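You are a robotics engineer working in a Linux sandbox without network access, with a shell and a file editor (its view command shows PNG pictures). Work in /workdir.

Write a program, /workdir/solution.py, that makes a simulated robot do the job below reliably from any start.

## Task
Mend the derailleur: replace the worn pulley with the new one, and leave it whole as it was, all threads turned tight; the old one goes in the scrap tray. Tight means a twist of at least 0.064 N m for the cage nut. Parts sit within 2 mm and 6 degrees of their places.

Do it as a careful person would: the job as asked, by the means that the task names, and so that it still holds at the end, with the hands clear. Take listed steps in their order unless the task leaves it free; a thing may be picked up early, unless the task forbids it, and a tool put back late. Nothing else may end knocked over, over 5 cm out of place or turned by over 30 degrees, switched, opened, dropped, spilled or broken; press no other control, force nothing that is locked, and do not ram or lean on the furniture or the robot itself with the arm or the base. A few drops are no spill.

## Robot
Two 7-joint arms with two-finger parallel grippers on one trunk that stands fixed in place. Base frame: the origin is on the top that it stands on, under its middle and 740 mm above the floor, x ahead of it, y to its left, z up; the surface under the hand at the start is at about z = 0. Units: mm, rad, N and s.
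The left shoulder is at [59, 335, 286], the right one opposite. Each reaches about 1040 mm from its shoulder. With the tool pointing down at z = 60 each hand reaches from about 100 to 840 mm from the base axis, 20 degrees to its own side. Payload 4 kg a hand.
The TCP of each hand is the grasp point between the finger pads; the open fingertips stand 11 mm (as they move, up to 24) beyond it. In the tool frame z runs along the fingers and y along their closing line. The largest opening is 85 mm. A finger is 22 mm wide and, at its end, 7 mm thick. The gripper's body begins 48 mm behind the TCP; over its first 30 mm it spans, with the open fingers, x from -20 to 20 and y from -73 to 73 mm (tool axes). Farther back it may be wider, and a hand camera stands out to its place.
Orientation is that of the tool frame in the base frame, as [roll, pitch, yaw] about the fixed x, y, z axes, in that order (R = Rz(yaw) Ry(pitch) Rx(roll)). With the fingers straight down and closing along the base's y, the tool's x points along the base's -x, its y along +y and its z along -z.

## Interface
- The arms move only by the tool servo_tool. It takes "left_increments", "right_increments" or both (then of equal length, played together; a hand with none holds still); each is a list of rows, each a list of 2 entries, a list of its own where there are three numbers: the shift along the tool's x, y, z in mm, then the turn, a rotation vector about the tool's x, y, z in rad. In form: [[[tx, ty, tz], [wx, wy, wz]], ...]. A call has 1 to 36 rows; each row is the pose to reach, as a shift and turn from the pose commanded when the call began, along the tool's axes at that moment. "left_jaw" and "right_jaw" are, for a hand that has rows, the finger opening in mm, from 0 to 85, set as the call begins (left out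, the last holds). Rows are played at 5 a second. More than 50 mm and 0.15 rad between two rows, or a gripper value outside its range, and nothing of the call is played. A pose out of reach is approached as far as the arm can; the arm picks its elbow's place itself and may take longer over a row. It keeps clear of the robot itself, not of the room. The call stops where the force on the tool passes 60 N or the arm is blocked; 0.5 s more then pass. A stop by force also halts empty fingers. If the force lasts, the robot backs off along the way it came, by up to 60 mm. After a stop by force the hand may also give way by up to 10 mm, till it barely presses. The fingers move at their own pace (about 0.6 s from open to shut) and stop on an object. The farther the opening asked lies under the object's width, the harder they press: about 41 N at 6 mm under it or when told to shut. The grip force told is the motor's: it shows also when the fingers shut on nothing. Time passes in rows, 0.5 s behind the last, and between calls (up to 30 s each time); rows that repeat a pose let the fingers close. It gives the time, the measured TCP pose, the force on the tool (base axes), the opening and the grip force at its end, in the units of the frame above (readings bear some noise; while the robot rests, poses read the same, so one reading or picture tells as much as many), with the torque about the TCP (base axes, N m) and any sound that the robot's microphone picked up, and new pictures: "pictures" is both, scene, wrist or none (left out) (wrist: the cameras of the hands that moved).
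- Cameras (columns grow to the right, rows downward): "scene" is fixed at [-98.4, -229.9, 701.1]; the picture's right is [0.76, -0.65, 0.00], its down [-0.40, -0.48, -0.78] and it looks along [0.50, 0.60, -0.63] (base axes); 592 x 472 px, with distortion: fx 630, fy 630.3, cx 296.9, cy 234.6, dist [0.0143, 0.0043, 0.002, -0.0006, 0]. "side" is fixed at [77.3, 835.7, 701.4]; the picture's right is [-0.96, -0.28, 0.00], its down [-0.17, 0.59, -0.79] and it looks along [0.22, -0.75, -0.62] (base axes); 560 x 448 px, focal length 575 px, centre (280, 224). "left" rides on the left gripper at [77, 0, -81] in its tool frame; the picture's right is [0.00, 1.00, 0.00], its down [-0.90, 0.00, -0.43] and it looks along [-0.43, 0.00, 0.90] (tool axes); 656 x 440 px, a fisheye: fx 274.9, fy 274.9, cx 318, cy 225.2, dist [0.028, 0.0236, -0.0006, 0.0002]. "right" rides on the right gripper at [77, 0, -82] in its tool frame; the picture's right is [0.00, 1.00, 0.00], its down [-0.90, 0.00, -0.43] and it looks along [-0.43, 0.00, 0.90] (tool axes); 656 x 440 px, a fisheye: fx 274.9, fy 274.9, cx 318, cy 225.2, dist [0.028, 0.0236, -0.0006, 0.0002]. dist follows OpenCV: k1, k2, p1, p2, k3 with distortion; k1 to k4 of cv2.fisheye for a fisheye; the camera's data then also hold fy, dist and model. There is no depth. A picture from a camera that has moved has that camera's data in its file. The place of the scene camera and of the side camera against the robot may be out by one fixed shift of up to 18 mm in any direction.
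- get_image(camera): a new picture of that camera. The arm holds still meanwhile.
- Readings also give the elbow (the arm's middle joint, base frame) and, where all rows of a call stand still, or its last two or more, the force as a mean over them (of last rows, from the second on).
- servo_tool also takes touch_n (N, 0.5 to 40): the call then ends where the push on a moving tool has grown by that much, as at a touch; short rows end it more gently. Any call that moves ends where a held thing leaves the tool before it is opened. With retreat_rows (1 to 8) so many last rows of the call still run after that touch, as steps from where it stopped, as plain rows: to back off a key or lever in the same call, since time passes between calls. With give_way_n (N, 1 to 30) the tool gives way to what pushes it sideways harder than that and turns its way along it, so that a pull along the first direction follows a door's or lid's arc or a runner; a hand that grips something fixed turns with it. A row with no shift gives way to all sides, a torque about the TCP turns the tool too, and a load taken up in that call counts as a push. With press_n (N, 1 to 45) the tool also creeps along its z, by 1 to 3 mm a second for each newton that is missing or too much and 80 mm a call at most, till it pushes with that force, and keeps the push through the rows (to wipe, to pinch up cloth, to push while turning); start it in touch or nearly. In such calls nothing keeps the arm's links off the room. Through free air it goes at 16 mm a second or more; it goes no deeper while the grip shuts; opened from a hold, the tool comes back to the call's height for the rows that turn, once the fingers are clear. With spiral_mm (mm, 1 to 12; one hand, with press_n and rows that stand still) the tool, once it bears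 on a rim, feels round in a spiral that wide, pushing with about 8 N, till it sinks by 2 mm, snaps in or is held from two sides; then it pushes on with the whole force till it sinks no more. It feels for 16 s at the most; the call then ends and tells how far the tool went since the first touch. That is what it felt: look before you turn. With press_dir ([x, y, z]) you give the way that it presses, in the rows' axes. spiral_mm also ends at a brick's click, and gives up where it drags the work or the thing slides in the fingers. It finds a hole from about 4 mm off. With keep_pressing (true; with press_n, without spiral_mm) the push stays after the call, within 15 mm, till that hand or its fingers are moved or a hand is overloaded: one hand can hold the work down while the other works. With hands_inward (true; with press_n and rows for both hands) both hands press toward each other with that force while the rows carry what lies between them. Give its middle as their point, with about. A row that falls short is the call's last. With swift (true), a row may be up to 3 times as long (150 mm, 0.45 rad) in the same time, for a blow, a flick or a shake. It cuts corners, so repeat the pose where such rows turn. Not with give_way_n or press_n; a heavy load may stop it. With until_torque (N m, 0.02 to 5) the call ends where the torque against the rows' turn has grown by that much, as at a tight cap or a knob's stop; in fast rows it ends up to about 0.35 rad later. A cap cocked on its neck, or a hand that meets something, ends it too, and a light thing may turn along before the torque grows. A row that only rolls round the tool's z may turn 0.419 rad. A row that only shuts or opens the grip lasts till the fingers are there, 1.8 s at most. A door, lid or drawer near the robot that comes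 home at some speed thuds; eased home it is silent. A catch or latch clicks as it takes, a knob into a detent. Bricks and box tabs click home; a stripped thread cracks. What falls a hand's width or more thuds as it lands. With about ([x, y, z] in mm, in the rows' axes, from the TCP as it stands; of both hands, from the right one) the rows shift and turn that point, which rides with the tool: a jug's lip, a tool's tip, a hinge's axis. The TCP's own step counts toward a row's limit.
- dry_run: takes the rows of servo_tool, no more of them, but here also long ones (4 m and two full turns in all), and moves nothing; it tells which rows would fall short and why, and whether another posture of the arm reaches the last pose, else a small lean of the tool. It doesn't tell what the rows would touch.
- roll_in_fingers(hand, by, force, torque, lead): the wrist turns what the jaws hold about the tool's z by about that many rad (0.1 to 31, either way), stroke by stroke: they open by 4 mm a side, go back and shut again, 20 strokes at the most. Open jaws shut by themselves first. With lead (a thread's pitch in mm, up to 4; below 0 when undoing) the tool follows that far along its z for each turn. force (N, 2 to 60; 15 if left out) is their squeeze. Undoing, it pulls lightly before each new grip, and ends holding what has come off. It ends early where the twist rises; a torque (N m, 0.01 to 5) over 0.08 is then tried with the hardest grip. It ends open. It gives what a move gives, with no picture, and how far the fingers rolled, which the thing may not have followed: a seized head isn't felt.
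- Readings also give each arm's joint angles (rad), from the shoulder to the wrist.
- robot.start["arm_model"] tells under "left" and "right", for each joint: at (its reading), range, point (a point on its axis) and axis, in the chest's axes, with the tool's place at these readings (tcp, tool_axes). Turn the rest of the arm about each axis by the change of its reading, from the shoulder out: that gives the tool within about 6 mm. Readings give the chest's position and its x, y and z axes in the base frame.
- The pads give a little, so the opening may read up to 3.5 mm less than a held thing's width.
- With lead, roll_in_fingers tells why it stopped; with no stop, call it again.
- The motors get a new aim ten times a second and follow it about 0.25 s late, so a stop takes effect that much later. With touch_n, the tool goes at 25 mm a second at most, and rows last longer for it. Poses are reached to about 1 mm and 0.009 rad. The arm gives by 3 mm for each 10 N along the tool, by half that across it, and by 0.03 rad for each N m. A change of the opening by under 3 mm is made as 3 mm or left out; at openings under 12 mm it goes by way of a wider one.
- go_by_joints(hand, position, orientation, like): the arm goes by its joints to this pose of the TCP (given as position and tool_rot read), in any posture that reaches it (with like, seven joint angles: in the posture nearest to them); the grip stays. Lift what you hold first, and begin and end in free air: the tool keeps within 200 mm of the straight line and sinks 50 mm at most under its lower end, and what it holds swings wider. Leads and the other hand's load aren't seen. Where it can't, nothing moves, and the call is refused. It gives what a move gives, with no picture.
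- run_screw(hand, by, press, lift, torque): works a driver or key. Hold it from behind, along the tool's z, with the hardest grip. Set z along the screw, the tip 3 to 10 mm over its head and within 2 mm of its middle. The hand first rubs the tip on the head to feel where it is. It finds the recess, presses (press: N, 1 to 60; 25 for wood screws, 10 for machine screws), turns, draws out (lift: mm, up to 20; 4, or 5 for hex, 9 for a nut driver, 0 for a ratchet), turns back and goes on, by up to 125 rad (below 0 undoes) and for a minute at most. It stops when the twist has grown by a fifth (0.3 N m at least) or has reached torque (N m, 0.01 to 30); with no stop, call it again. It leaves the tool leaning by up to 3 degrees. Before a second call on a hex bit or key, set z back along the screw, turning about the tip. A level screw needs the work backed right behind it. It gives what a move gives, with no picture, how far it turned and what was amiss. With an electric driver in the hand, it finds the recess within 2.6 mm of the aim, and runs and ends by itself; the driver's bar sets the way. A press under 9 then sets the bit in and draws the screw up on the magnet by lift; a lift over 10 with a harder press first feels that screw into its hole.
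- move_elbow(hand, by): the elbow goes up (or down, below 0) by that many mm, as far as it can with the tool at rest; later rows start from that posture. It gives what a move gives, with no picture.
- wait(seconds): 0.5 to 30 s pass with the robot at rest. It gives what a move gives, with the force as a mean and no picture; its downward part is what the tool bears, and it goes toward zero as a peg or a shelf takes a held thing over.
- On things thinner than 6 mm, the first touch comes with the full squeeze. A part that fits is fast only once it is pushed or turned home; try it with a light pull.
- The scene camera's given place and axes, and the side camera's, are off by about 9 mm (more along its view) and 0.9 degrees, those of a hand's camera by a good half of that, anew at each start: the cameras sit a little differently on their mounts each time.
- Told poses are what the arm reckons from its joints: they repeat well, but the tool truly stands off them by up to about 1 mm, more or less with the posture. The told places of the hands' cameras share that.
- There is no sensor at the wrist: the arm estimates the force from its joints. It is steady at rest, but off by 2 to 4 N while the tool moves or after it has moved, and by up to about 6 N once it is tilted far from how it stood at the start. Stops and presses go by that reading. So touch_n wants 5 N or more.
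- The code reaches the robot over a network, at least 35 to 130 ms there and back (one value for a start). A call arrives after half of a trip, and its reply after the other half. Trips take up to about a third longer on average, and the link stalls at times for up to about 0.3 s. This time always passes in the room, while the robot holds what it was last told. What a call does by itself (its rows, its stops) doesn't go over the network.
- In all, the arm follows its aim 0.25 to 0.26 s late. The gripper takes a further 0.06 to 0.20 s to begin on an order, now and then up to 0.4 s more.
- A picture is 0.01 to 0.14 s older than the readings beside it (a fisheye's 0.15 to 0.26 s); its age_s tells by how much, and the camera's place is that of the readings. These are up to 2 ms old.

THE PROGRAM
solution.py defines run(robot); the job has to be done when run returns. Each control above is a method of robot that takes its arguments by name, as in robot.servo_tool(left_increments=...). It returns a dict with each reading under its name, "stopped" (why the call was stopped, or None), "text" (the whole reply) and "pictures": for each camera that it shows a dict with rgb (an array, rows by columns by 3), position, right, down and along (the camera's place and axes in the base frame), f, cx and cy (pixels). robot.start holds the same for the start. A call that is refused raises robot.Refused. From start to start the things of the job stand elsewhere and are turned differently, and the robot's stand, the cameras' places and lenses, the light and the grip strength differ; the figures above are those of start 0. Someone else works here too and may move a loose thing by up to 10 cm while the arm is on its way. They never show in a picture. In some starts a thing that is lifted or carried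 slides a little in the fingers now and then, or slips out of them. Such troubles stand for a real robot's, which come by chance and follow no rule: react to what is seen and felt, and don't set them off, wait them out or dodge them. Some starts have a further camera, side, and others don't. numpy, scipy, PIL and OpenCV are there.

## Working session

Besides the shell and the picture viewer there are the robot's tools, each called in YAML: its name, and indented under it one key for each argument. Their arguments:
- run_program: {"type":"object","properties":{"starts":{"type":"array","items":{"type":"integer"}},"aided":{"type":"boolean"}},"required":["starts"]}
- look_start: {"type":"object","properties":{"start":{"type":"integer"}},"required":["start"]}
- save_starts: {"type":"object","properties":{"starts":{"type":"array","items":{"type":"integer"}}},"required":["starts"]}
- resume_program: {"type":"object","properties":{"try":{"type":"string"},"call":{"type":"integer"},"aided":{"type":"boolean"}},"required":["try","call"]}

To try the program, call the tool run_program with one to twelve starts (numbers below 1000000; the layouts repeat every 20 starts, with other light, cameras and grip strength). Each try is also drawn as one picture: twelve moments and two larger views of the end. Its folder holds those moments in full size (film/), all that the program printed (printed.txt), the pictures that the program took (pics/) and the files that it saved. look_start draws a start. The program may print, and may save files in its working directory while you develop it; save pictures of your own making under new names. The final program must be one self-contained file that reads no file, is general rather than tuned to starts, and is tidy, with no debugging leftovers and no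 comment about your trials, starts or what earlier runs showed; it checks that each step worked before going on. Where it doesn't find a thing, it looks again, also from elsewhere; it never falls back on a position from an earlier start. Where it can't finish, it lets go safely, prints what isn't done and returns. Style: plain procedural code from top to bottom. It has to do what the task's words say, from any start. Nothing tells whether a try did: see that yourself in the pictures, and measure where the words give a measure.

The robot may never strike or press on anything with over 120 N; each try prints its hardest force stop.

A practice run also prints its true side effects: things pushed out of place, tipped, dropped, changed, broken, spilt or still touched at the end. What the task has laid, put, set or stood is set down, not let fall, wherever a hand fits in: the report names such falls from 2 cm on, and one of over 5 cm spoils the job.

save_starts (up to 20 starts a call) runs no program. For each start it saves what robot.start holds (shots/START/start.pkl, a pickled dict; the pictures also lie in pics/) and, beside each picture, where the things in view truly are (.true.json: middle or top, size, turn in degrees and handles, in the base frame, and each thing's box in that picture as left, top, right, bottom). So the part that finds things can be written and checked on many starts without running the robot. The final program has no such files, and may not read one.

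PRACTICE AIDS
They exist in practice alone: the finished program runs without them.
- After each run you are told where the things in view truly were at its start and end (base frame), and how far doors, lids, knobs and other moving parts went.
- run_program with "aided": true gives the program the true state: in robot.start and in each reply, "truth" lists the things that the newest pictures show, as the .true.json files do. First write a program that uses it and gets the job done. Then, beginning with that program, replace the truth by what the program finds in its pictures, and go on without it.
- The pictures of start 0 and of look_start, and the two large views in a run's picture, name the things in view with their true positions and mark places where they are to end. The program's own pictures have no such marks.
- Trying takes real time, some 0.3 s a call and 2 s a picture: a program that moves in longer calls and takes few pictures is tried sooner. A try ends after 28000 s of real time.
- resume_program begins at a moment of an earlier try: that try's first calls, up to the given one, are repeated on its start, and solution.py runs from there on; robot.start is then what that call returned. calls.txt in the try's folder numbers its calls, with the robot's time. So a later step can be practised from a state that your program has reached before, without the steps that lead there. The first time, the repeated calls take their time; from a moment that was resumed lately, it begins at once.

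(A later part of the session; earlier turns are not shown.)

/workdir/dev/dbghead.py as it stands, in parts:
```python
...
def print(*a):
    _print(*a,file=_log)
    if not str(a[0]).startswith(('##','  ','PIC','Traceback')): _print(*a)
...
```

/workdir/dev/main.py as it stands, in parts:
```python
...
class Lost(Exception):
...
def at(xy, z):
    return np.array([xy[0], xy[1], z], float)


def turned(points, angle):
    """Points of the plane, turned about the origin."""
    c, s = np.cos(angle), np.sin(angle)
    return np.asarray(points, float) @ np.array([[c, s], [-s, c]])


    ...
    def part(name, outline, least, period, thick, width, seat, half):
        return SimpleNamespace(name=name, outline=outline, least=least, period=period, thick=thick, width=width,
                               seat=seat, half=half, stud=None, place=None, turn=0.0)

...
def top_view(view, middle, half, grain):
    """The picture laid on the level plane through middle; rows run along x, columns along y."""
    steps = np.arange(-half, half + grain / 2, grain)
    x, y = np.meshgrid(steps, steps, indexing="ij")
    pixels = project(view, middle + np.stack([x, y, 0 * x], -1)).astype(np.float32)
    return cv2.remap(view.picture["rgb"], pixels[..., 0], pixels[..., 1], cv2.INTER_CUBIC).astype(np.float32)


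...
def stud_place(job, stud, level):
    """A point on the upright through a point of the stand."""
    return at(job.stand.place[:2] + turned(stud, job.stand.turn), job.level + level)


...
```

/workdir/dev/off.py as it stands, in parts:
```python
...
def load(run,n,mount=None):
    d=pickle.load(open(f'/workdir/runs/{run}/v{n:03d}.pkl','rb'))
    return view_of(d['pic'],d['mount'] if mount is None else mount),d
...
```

View /tmp/a.png

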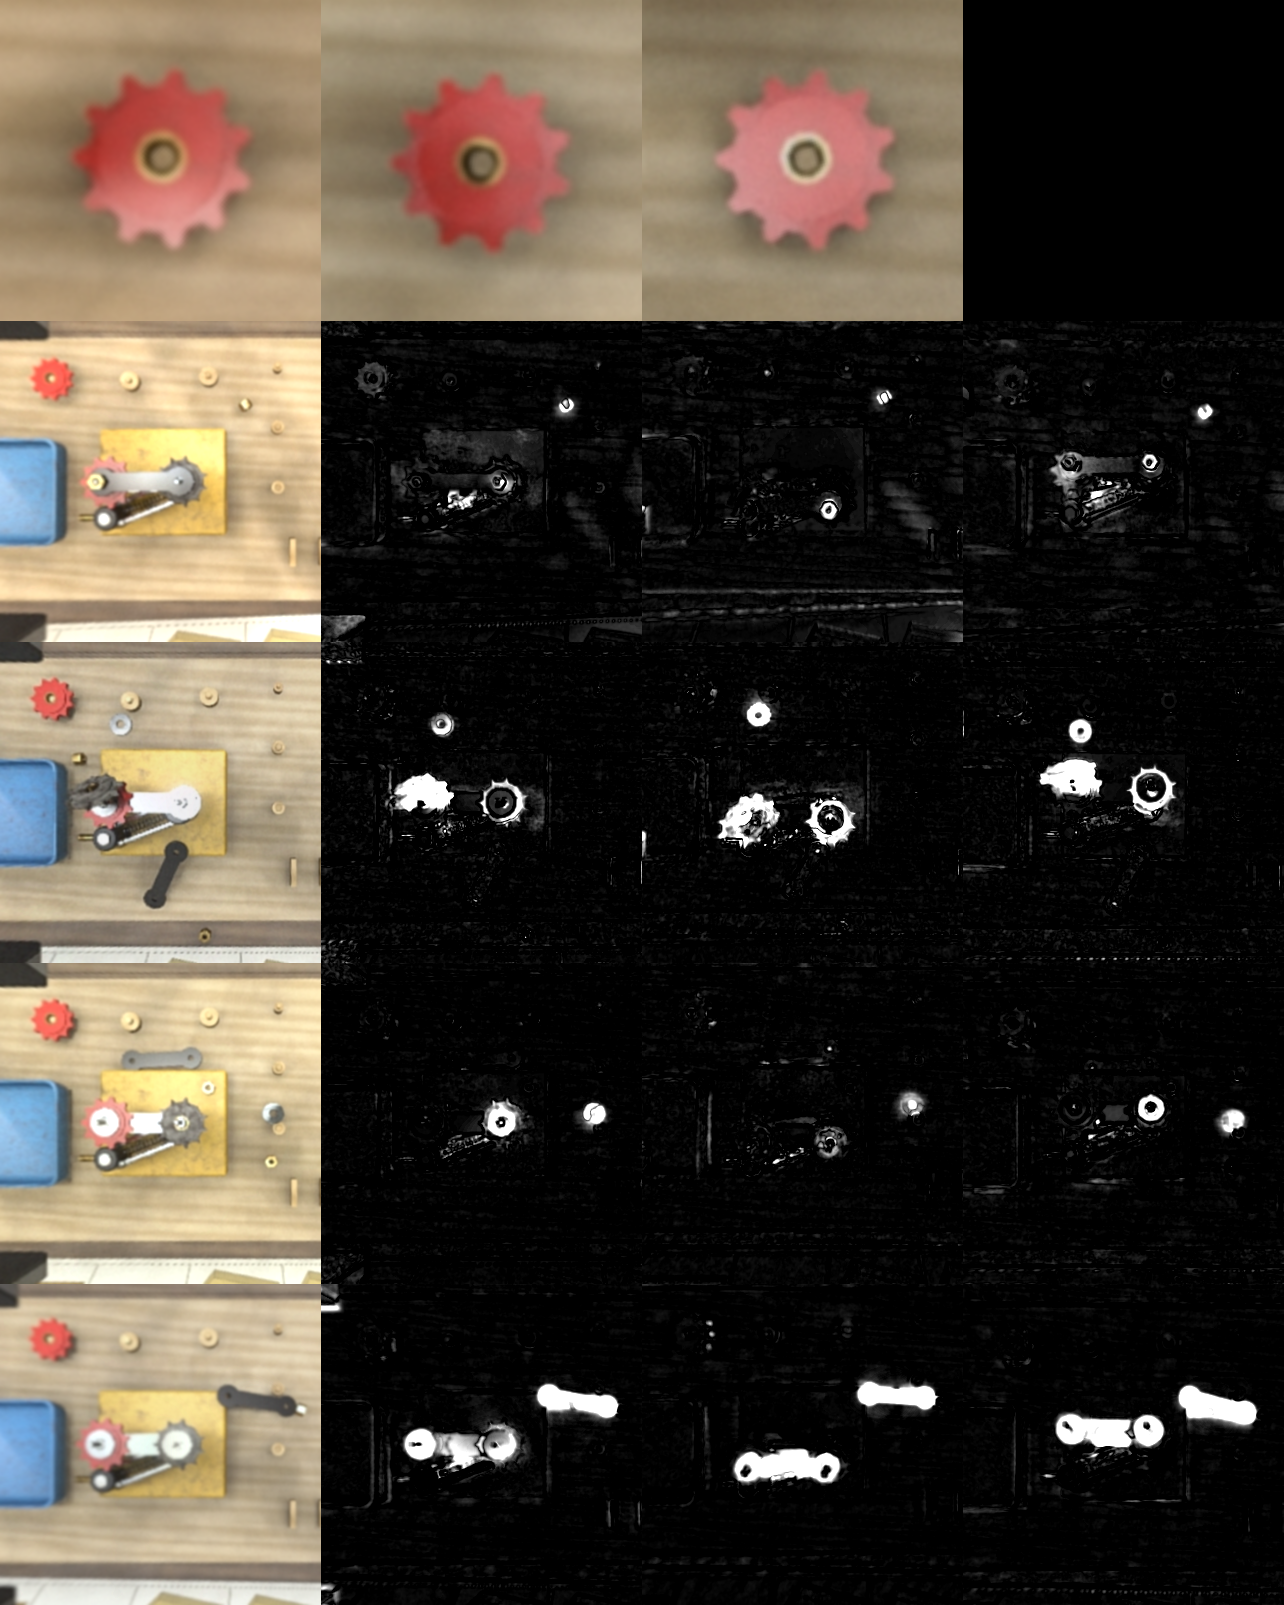

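```bash
cd /workdir; cat > dev/est.py <<'E'
def solid(discs, thick, step):
    """Points that fill a flat part made of discs (place along x, radius), and the area of its face."""
    x, y = np.meshgrid(*[np.arange(-45, 45, step) + step / 2] * 2)
    inside = np.any([np.hypot(x - middle, y) < radius for middle, radius in discs], 0)
    z = thick * (np.arange(inside.sum()) * 0.618 % 1 - 0.5)
    return np.c_[x[inside], y[inside], z], inside.sum() * step ** 2

def sight_line(view, point, z):
    return view.eye + (point - view.eye) * ((z - view.eye[2]) / (point[..., 2:] - view.eye[2]))

def change_map(view, earlier, middle, ignored):
    now, then = (np.log(ndimage.gaussian_filter(top_view(v, middle, 300, 1.0), (0.7, 0.7, 0)).clip(0) + 15) for v in (view, earlier))
    dark = np.maximum(now, then).max(2) < np.log(45)
    now -= (cv2.medianBlur(np.clip(128 + 100 * (now - then), 0, 255).astype(np.uint8), 71) - 128.0) / 100
    window = np.ones((3, 3), np.uint8)
    change = np.maximum(now - cv2.dilate(then, window), cv2.erode(then, window) - now).max(2)
    votes = np.where(dark, 0, np.clip((change - TH) / SL, NEG, 1)).astype(np.float32)
    for points in ignored:
        cells = np.round(sight_line(view, points, middle[2]) - middle)[:, 1::-1].astype(np.int32) + 300
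        hull = cv2.convexHull(cells)
        cv2.drawContours(votes, [hull], 0, 0, -1)
        cv2.drawContours(votes, [hull], 0, 0, 11)
    return votes

def fit_pose(part, views, maps, middle, lowest):
    random = np.random.default_rng(0)
    def score(centres, turns):
        axes = turns.as_matrix()
        points = centres[:, None] + part.points @ axes.transpose(0, 2, 1)
        total = 0
        for view, votes in zip(views, maps):
            cells = np.clip(np.round(sight_line(view, points, middle[2]) - middle).astype(int) + 300, 0, 600)
            sight = view.eye - centres
            facing = np.abs((sight * axes[..., 2]).sum(1)) / np.linalg.norm(sight, axis=1)
            shown = facing + np.sqrt(1 - facing ** 2) * part.thick / part.width
            total = total + votes[cells[..., 0], cells[..., 1]].mean(1) * shown
        return total / len(views) - 0.1 * np.maximum(lowest - points[..., 2].min(1), 0) - FLAT * (1 - np.abs(axes[:, 2, 2]))
    seeds = []
    for view, votes in zip(views, maps):
        cells = np.argwhere(cv2.blur(votes, (5, 5)) > 0.3)
        if len(cells):
            cells = cells[random.integers(len(cells), size=2500)]
            seeds.append(sight_line(view, middle + np.c_[cells - 300, 0 * cells[:, 0]], lowest + 110 * random.random((2500, 1)) ** 2))
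    if not seeds: return None
    centres = np.vstack(seeds)
    turns = Rotation.from_rotvec(random.normal(0, 0.25, centres.shape)) * Rotation.from_euler("z", random.uniform(0, np.pi, (len(centres), 1)))
    for spread in np.geomspace(1, 0.06, 20):
        best = np.repeat(np.argsort(-score(centres, turns))[:100], 10)
        moved = spread * (np.arange(1000) % 10 > 0)[:, None]
        centres = centres[best] + moved * random.normal(0, 1, (1000, 3)) * [part.half / 4, part.half / 4, 6]
        turns = Rotation.from_rotvec(moved * random.normal(0, 0.3, (1000, 3))) * turns[best]
    return centres[0], turns[0].as_matrix(), score(centres[:1], turns[:1])[0]
E
cat > /tmp/k.py <<'E'
exec(open('/workdir/dev/off.py').read()); exec(open('/workdir/dev/est.py').read())
import time
TH,SL,NEG,FLAT=[float(a) for a in sys.argv[1:5]]; sel=[int(c) for c in sys.argv[5]]
S=pickle.load(open('/tmp/S.pkl','rb'))
D={'nut':([(0,6.3)],1.8),'plate':([(x,7.8) for x in range(-24,25,4)]+[(-32,11.9),(32,11.9)],3.6),'shield':([(0,11.8)],2.5),'worn':([(0,19)],4),'new':([(0,20.5)],4)}
E=[]
for s in S:
    P=s.job.parts; part=[*P.nuts,P.plate,P.shield,P.worn,P.new][s.n]; key=['nut','nut','plate','shield','worn','new'][s.n]
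    if s.run=='12' and s.n in(2,3): continue
    part.points,area=solid(D[key][0],part.thick,D[key][1])
    src=(stud_place(s.job,part.stud,part.seat) if part.place is None else part.place+[0,0,4])+[0,0,part.thick/2]
    ghost=src+np.c_[turned(part.points[:,:2],s.job.stand.turn),part.points[:,2]]
    middle=at(s.job.stand.place,40); t=time.time()
    views=[s.after[k] for k in sel]; maps=[change_map(s.after[k],s.before[k],middle,[ghost]) for k in sel]
    r=fit_pose(part,views,maps,middle,0.0)
    T=s.truth
    if r is None: print(s.run,key,'nothing',T and T['centre']); continue
    c,A,sc=r; tilt=np.degrees(np.arccos(abs(A[2,2])))
    if T:
        e=c-T['centre']; tt=min(T['tilt'],180-T['tilt']); E.append([*np.abs(e),abs(tilt-tt)*(key!='nut')])
        if len(sys.argv)>6 or np.abs(e).max()>5 or sc<.3: print(s.run,key,'z%d'%T['centre'][2],'err',e.round(1),'tilt %d/%d'%(tilt,tt),'sc %.2f'%sc)
    else: print(s.run,key,'no truth',(c-at(middle,0)).round(),'sc %.2f'%sc)
print('median',np.median(E,0),'p80',np.percentile(E,80,axis=0),'t %.1f'%(time.time()-t))
E
python3 /tmp/k.py 0.12 0.1 -0.7 0.05 01234 v
```

```text
10 nut z15 err [ 2.3 -2.5 -1. ] tilt 25/90 sc 0.90
10 nut z15 err [-0.1 -2.4 -0.7] tilt 36/90 sc 0.95
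10 plate z11 err [-1.4 -1.4 -3.1] tilt 14/0 sc 0.98
10 shield z11 err [-0.6  0.3 -1.3] tilt 6/0 sc 0.79
10 worn z17 err [-1.5 -2.2  2.4] tilt 2/0 sc 0.87
10 new z22 err [-0.8 -0.8 -5.9] tilt 11/32 sc 0.92
11 nut z14 err [ 1.2 -0.6 -5.6] tilt 32/0 sc 0.85
11 nut z6 err [-1.8  1.5  2.4] tilt 10/90 sc 1.21
11 plate z24 err [ 1.5  0.9 -2.5] tilt 18/17 sc 0.81
11 shield no truth [339. 281.  16.] sc -0.00
11 worn no truth [ 3. 33. 87.] sc 0.00
11 new z35 err [-4.7  0.5  4.7] tilt 22/0 sc 0.71
12 nut z5 err [-2.9 -0.6 -0.1] tilt 12/0 sc 1.18
12 nut z103 err [-1.3 -0.8  5.7] tilt 30/0 sc 0.18
12 worn z101 err [ 1.1  2.7 -8.3] tilt 26/49 sc 0.76
12 new z22 err [ 0.5 -1.  -6.8] tilt 12/32 sc 0.80
21 nut z14 err [ 0.8 -1.  -5.9] tilt 35/0 sc 0.84
21 nut z15 err [0.7 4.1 0.8] tilt 7/90 sc 1.15
21 plate z11 err [ 1.2  0.3 -1.2] tilt 18/0 sc 0.64
21 shield z11 err [ 1.2 -0.6  0.7] tilt 9/0 sc 0.69
21 worn z22 err [ 3.7 -1.2  1.7] tilt 21/31 sc 0.42
21 new z19 err [  3.6   1.6 -10.2] tilt 15/12 sc 0.76
32 nut z14 err [-1.2 -2.5  4.5] tilt 29/0 sc 0.85
32 nut z15 err [ 1.5 -3.4 -6.3] tilt 17/90 sc 1.10
32 plate z33 err [-0.5 -2.8 -0.6] tilt 5/0 sc 0.84
32 shield z17 err [ 0.5 -3.8 -4.1] tilt 21/34 sc 0.40
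32 worn z13 err [-3.1 -4.3  0.3] tilt 23/0 sc 0.84
32 new no truth [155. 225. 140.] sc -0.05
33 nut z14 err [-0.5  0.4  4.6] tilt 35/0 sc 0.96
33 nut z36 err [ -0.9  -0.7 -12.4] tilt 29/0 sc 0.88
33 plate z11 err [-1.   0.4 -1.6] tilt 5/0 sc 0.69
33 shield z15 err [-1.6  0.1 -4.8] tilt 2/22 sc 0.75
33 worn z18 err [ 4.2 -6.7  0.6] tilt 31/19 sc 0.26
33 new z18 err [  1.9   0.5 -10.5] tilt 10/19 sc 0.79
35 nut z15 err [ 3.2 -2.1 -5.9] tilt 24/90 sc 0.89
35 nut z15 err [ 1.3 -4.2 -0.6] tilt 29/90 sc 0.87
35 plate z23 err [-0.2 -1.2  0.1] tilt 16/18 sc 0.78
35 shield no truth [ 296. -354.   20.] sc -0.03
35 worn z84 err [-3.7 -8.1 -6.6] tilt 17/20 sc 0.64
35 new no truth [ 285. -317.   42.] sc -0.08
median [1.29 1.24 3.11 2.58] p80 [ 2.96  2.9   6.01 15.33] t 0.9
```

```bash
cd /workdir; ls; ls dev; wc -l dev/main.py; sed -n 1,330p dev/main.py
```

```text
dev
pics
runs
shots
solution.py
start0
build.py
cam.py
dbghead.py
est.py
exp_drop.py
fit0.py
grid.py
h0.npy
lg.sh
lib0.py
lib1.py
m_left0.png
m_left1.png
m_right0.png
m_right1.png
m_scene0.png
m_scene1.png
main.py
main_v1.py
main_v2.py
mont.py
names.py
o1.png
o2.png
off.py
resume.py
summ.py
t1.py
t2.py
t3.py
t4.py
t5.py
t6.py
953 dev/main.py
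"""Replace the worn pulley of the derailleur, with the left arm and its hand camera.

Lengths are in mm and angles in rad. A part's place is the middle of its underside.
"""
from itertools import islice
from types import SimpleNamespace

import cv2
import numpy as np
from scipy import ndimage
from scipy.optimize import least_squares
from scipy.spatial.transform import Rotation
#DBGHEAD

# Sizes of the work. Levels count from the top of the outer cage plate.
PLATE_OVER_TABLE = 93.6
STAND_LEVEL, BOARD_LEVEL, STUD_LEVEL = -64.6, -84.1, 9.0
STAND_HALF, TRAY_HALF = (64.7, 54.8), (55.0, 50.0)
TRAY_RIM, TRAY_FLOOR = 25.0, 4.0
STUD_OFFSET = 32.0
THREAD_LENGTH, THREAD_PITCH = 5.0, 0.8
THREAD_TURN = 2 * np.pi * THREAD_LENGTH / THREAD_PITCH

# How the arm works.
TRAVEL_LEVEL, SURVEY_LEVEL, SEARCH_HEIGHT = 52.0, 165.0, 320.0
CAMERA = np.array([77.0, 0.0, -81.0])
WRIST_BEHIND_TCP, NEAREST_WRIST = 310.0, 256.0
TIP_GAP, NUT_GAP = 0.4, 1.3
TOUCH = 6.0
STROKE = 4 * np.pi / 3
TIGHT = 0.15


class Failed(Exception):
    """A step that could not be done."""


class Lost(Exception):
    """The held part has left the fingers."""


# ---------------------------------------------------------------- geometry

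def at(xy, z):
    return np.array([xy[0], xy[1], z], float)


def turned(points, angle):
    """Points of the plane, turned about the origin."""
    c, s = np.cos(angle), np.sin(angle)
    return np.asarray(points, float) @ np.array([[c, s], [-s, c]])


def nearest(angle, period, wanted):
    """The angle, changed by whole periods so that it lies nearest to the wanted one."""
    return angle + period * np.round((wanted - angle) / period)


def down(yaw, lean=0.0):
    """Tool axes with the fingers down, leaning about their closing line."""
    return Rotation.from_euler("ZY", [yaw, -lean]).as_matrix() @ np.diag([-1.0, 1.0, -1.0])


def tip_length(opening):
    """How far the fingertips stand beyond the TCP."""
    return np.sqrt(57.5 ** 2 - (opening / 2 - 5.5) ** 2) - 33.8


def ring(radius, x=0.0):
    """An outline holds a row for each edge point: x, y, the outward normal, and two depths (see sunk)."""
    angles = np.linspace(0, 2 * np.pi, max(16, int(2 * np.pi * radius)), endpoint=False)
    normals = np.c_[np.cos(angles), np.sin(angles)]
    return np.c_[normals * radius + [x, 0], normals, 0 * normals]


def edge(a, b, step=1.0):
    a, b = np.array(a, float), np.array(b, float)
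    length = np.linalg.norm(b - a)
    count = max(1, round(length / step))
    points = a + np.outer((np.arange(count) + 0.5) / count, b - a)
    return np.c_[points, np.tile(turned((b - a) / length, -np.pi / 2), (count, 1)), 0 * points]


def sunk(outline, upper, lower):
    """A wall between two depths under the top: its lower edge is the one seen where it faces the camera."""
    return outline + [0, 0, 0, 0, upper, lower]


def rectangle(half, corner):
    x, y = half
    return np.vstack([edge((s * (x - corner), s * y), (-s * (x - corner), s * y), 2.0) for s in (1, -1)]
                     + [edge((s * x, -s * (y - corner)), (s * x, s * (y - corner)), 2.0) for s in (1, -1)])


def turned_outline(outline, angle):
    return np.c_[turned(outline[:, :2], angle), turned(outline[:, 2:4], angle), outline[:, 4:]]


def repeated(outline, count):
    return np.vstack([turned_outline(outline, 2 * np.pi * k / count) for k in range(count)])


def describe_parts():
    """Each outline lies so that the fingers close along its y; that repeats with the period."""
    def part(name, outline, least, period, thick, width, seat, half):
        return SimpleNamespace(name=name, outline=outline, least=least, period=period, thick=thick, width=width,
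                               seat=seat, half=half, stud=None, place=None, turn=0.0)

    nut = np.vstack([repeated(edge((2.9, 6), (-2.9, 6)), 6), ring(2.8)])
    end = ring(11.9, STUD_OFFSET)
    plate = sunk(repeated(np.vstack([end[end[:, 0] > 24], edge((22, 7.8), (-22, 7.8))]), 2), 0, 4)
    tooth = np.vstack([edge((2.7, 18.6), (1.3, 22.0)), edge((1, 22.3), (-1, 22.3)),
                       edge((-1.3, 22.0), (-2.7, 18.6)), edge((-3.4, 17.9), (-6.8, 16.9))])
    hub = np.vstack([ring(15.6), ring(6.1), ring(4.3)])
    return SimpleNamespace(
        nuts=[part(name + " cage nut", nut, 0.55, np.pi / 3, 9.0, 12.0, 0.0, 7.0) for name in ("first", "second")],
        plate=part("cage plate", plate, 0.45, np.pi, 4.0, 15.8, -4.0, 44.0),
        shield=part("dust shield", np.vstack([sunk(ring(11.8), 0.3, 2.5), ring(4.3)]), 0.4, None, 3.6, 23.0, -8.0, 12.0),
        worn=part("worn pulley", hub, 0.35, None, 8.0, 44.0, -16.0, 23.0),
        new=part("new pulley", np.vstack([sunk(repeated(tooth, 11), 1.7, 6.3), hub]), 0.35, np.pi / 11, 8.0, 43.7, -16.0, 23.0))


# ---------------------------------------------------------------- pictures

def view_of(picture, mount):
    """A hand picture with its camera's pose, put right by the mount's shift and turn."""
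    axes = np.array([picture["right"], picture["down"], picture["along"]], float)
    return SimpleNamespace(picture=picture, eye=picture["position"] + mount[:3] @ axes,
                           axes=Rotation.from_rotvec(mount[3:]).as_matrix() @ axes)


def project(view, points):
    lens = view.picture
    q = (points - view.eye) @ view.axes.T
    radius = np.hypot(q[..., 0], q[..., 1]) + 1e-9
    angle = np.arctan2(radius, q[..., 2])
    scale = angle * np.polyval([*lens["dist"][3::-1], 1.0], angle ** 2) / radius
    return np.stack([lens["cx"] + lens["f"] * scale * q[..., 0], lens["cy"] + lens["fy"] * scale * q[..., 1]], -1)


def top_view(view, middle, half, grain):
    """The picture laid on the level plane through middle; rows run along x, columns along y."""
    steps = np.arange(-half, half + grain / 2, grain)
    x, y = np.meshgrid(steps, steps, indexing="ij")
    pixels = project(view, middle + np.stack([x, y, 0 * x], -1)).astype(np.float32)
    return cv2.remap(view.picture["rgb"], pixels[..., 0], pixels[..., 1], cv2.INTER_CUBIC).astype(np.float32)


def match(view, outline, guess, search, turns=(0.0,), grain=0.25, tone=lambda image: np.sqrt(image + 4)):
    """Fit an outline to the edges on the level plane through guess. The score runs from 0 to 1."""
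    half = np.ceil(np.hypot(outline[:, 0], outline[:, 1]).max() + 2 * outline[:, 5].max() + search + 10 * grain)
    image = tone(top_view(view, guess, half, grain))
    gx, gy = (4 * ndimage.gaussian_filter(image, (1.2, 1.2, 0), order=order) for order in ((1, 0, 0), (0, 1, 0)))
    tensor = [(gx * gx).sum(2), (gx * gy).sum(2), (gy * gy).sum(2)]

    def across(xx, xy, yy, nx, ny):
        return np.sqrt(np.maximum(xx * nx * nx + 2 * xy * nx * ny + yy * ny * ny, 0))

    def as_seen(angle):
        points = turned_outline(outline, angle)
        slant = (view.eye[:2] - guess[:2] - points[:, :2]) / (view.eye[2] - guess[2])
        depth = np.where((slant * points[:, 2:4]).sum(1) > 0, points[:, 5], points[:, 4])
        return points[:, :2] + np.clip(slant, -2, 2) * depth[:, None], points[:, 2:4]

    strengths = [across(*tensor, np.cos(a), np.sin(a)) for a in np.arange(16) * np.pi / 16]
    votes = [np.maximum(strengths[k] - strengths[k - 8], 0) for k in range(16)]
    votes = [vote ** 2 / (vote ** 2 + 0.7) for vote in votes]
    reach, score = int(search / grain), -1.0
    for angle in turns:
        xy, normals = as_seen(angle)
        cells = np.round((xy + half) / grain).astype(int)
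        ways = np.round(np.arctan2(normals[:, 1], normals[:, 0]) * 16 / np.pi).astype(int) % 16
        total = sum(votes[k][i - reach:i + reach + 1, j - reach:j + reach + 1] for (i, j), k in zip(cells, ways))
        if total.max() / len(xy) > score:
            score, turn = total.max() / len(xy), angle
            shift = (np.array(np.unravel_index(total.argmax(), total.shape)) - reach) * grain

    offsets = np.arange(-4, 4.1, 0.5) * grain
    for _ in range(4):
        xy, normals = as_seen(turn)
        cells = (xy[:, None] + shift + normals[:, None] * offsets[:, None] + half) / grain
        profile = across(*(ndimage.map_coordinates(t, [cells[..., 0], cells[..., 1]], order=1) for t in tensor),
                         normals[:, :1], normals[:, 1:])
        peak = np.clip(profile.argmax(1), 1, len(offsets) - 2)
        before, top, after = (profile[np.arange(len(xy)), peak + k] for k in (-1, 0, 1))
        good = (top >= before) & (top >= after)
        gaps = offsets[peak] + good * 0.25 * grain * (before - after) / np.minimum(before - 2 * top + after, -1e-6)
        slopes = np.c_[normals, xy[:, 0] * normals[:, 1] - xy[:, 1] * normals[:, 0]]
        step = np.zeros(3)
        for _ in range(5):
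            weights = good * top / (top + 1) / (1 + ((gaps - slopes @ step) / grain) ** 2)
            step = np.linalg.solve((slopes.T * weights) @ slopes + 1e-3 * np.eye(3), slopes.T @ (weights * gaps))
        shift, turn = shift + step[:2], turn + step[2]
    dbg_fit(top_view(view, guess, half, grain), (as_seen(turn)[0] + shift + half) / grain, score, guess + at(shift, 0), turn) #DBG
    return SimpleNamespace(place=guess + at(shift, 0), turn=turn, score=score)


def turns_of(part):
    """The turns at which a part's outline has to be tried."""
    if part.period is None:
        return [0.0]
    whole = 2 * part.period if part.period < 0.5 else part.period
    return np.linspace(0, whole, int(whole * part.half / 0.5), endpoint=False)


def yellowness(image):
    r, g, b = np.moveaxis(image, -1, 0)
    return (np.minimum(r, g) - b - np.abs(r - g) / 2) / (r + g + 30)


def yellow_tone(image):
    """Shows the stand's outline without the shading on its bevel."""
    return 50 * np.clip(yellowness(ndimage.gaussian_filter(image, (1, 1, 0))), 0.04, 0.2)[..., None]


def redness(image):
    r, g, b = np.moveaxis(image, -1, 0)
    return (r - np.maximum(g, b)) / (r + g + 30)


def blueness(image):
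    r, g, b = np.moveaxis(image, -1, 0)
    return (b - r) / (r + b + 30)


def patches(view, colour, least, middle, half, area):
    """The middles of the patches of one colour that cover about this area, the largest first."""
    mask = ndimage.gaussian_filter(colour(top_view(view, middle, half, 2.0)), 1.0) > least
    count, _, stats, centres = cv2.connectedComponentsWithStats(mask.astype(np.uint8))
    found = [k for k in range(1, count) if 0.25 * area < 4 * stats[k, 4] < 1.8 * area]
    found.sort(key=lambda k: -stats[k, 4])
    return [middle + at(2 * centres[k][::-1] - half, 0) for k in found[:10]]


def rectangles(view, colour, least, middle, half, size, corner):
    """The coloured rectangles of this size in a picture, the best fit first."""
    fits = [match(view, rectangle(size, corner), guess, 35, np.arange(0, np.pi, 0.03), 1.5)
            for guess in patches(view, colour, least, middle, half, 4 * size[0] * size[1])]
    return sorted((fit for fit in fits if fit.score > 0.6), key=lambda fit: -fit.score)


def crossing(view_a, a, view_b, b):
    """Where the two cameras' lines of sight through a and b meet, and by how much they miss."""
    rays = np.array([a - view_a.eye, view_b.eye - b]).T
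    along = np.linalg.lstsq(rays, view_b.eye - view_a.eye, rcond=None)[0]
    near_a, near_b = view_a.eye + along[0] * rays[:, 0], view_b.eye - along[1] * rays[:, 1]
    return (near_a + near_b) / 2, np.linalg.norm(near_a - near_b)


# ---------------------------------------------------------------- the arm

def measured(job, hand="left"):
    return (np.array(job.reading[hand + "_position"], float),
            Rotation.from_euler("xyz", job.reading[hand + "_tool_rot"]).as_matrix())


def opening(job):
    return job.reading["left_gripper_width"]


def easy_yaw(job, xy):
    """The yaw at which the wrist is in the middle of its range: the camera faces away from the shoulder."""
    return np.arctan2(xy[1] - job.shoulder[1], xy[0] - job.shoulder[0]) - np.pi


def yaw_and_lean(job):
    yaw = np.arctan2(-job.R[0, 1], job.R[1, 1])
    return nearest(yaw, 2 * np.pi, easy_yaw(job, job.p)), np.arcsin(-job.R[2, 0])


def reachable(job, p, R):
    return NEAREST_WRIST < np.linalg.norm(p - WRIST_BEHIND_TCP * R[:, 2] - job.shoulder) < 680


def note(job, reading):
    """Keep a reading, and notice when a held part has gone."""
    job.reading = reading
    dbg_reading(job) #DBG
    if job.held and (opening(job) < job.held.part.width / 2 or "left the tool" in (reading["stopped"] or "")):
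        job.held = None
        job.p, job.R = measured(job)
        raise Lost()


def servo(job, rows, jaw=None, **options):
    """Play rows and keep track of the commanded pose. Gives the reason of a stop, or None."""
    if jaw is not None:
        options["left_jaw"] = float(jaw)
    rows = [[[float(v) for v in half] for half in row] for row in rows]
    reading = job.robot.servo_tool(left_increments=rows, **options)
    job.p, job.R = job.p + job.R @ rows[-1][0], job.R @ Rotation.from_rotvec(rows[-1][1]).as_matrix()
    note(job, reading)
    if reading["stopped"] or "press_n" in options or "out of reach" in reading["text"]:
        job.p, job.R = measured(job)
    return reading["stopped"]


def move(job, p, yaw=None, lean=None, step=30.0, **options):
    """Go along a straight line. Gives the reason of a stop, or None."""
    start, (yaw0, lean0) = job.p, yaw_and_lean(job)
    yaw, lean = yaw0 if yaw is None else yaw, lean0 if lean is None else lean
    count = int(max(np.linalg.norm(p - start) / step, np.hypot(yaw - yaw0, lean - lean0) / 0.13)) + 1
    for shares in np.array_split(np.arange(1, count + 1) / count, (count + 21) // 22):
        rows = [[job.R.T @ (start + t * (p - start) - job.p),
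                 Rotation.from_matrix(job.R.T @ down(yaw0 + t * (yaw - yaw0), lean0 + t * (lean - lean0))).as_rotvec()]
                for t in shares]
        stopped = servo(job, rows, **options)
        if stopped:
            return stopped
    return None


def feel(job, z, step=1.0, force=TOUCH):
    """Go up or down to a height, but stop at a touch. Tells whether there was one."""
    return bool(move(job, at(job.p, z), step=step, touch_n=force))


def set_jaw(job, jaw):
    servo(job, [[[0, 0, 0], [0, 0, 0]]], jaw)


def fly(job, p, yaw, lean=0.0, jaw=None):
    """Rise clear of the work and go to a pose at least that high."""
    p = at(p, max(p[2], job.level + TRAVEL_LEVEL))
    if job.p[2] < job.level + TRAVEL_LEVEL - 2 and move(job, at(job.p, job.level + TRAVEL_LEVEL), step=20):
        raise Failed("the hand was stopped while rising")
    if move(job, p, yaw, lean, jaw=jaw):
        raise Failed("the hand was stopped on its way")
    job.p, job.R = p, down(yaw, lean)
    note(job, job.robot.go_by_joints(hand="left", position=p.tolist(), like=list(job.reading["left_joint angles"]),
```

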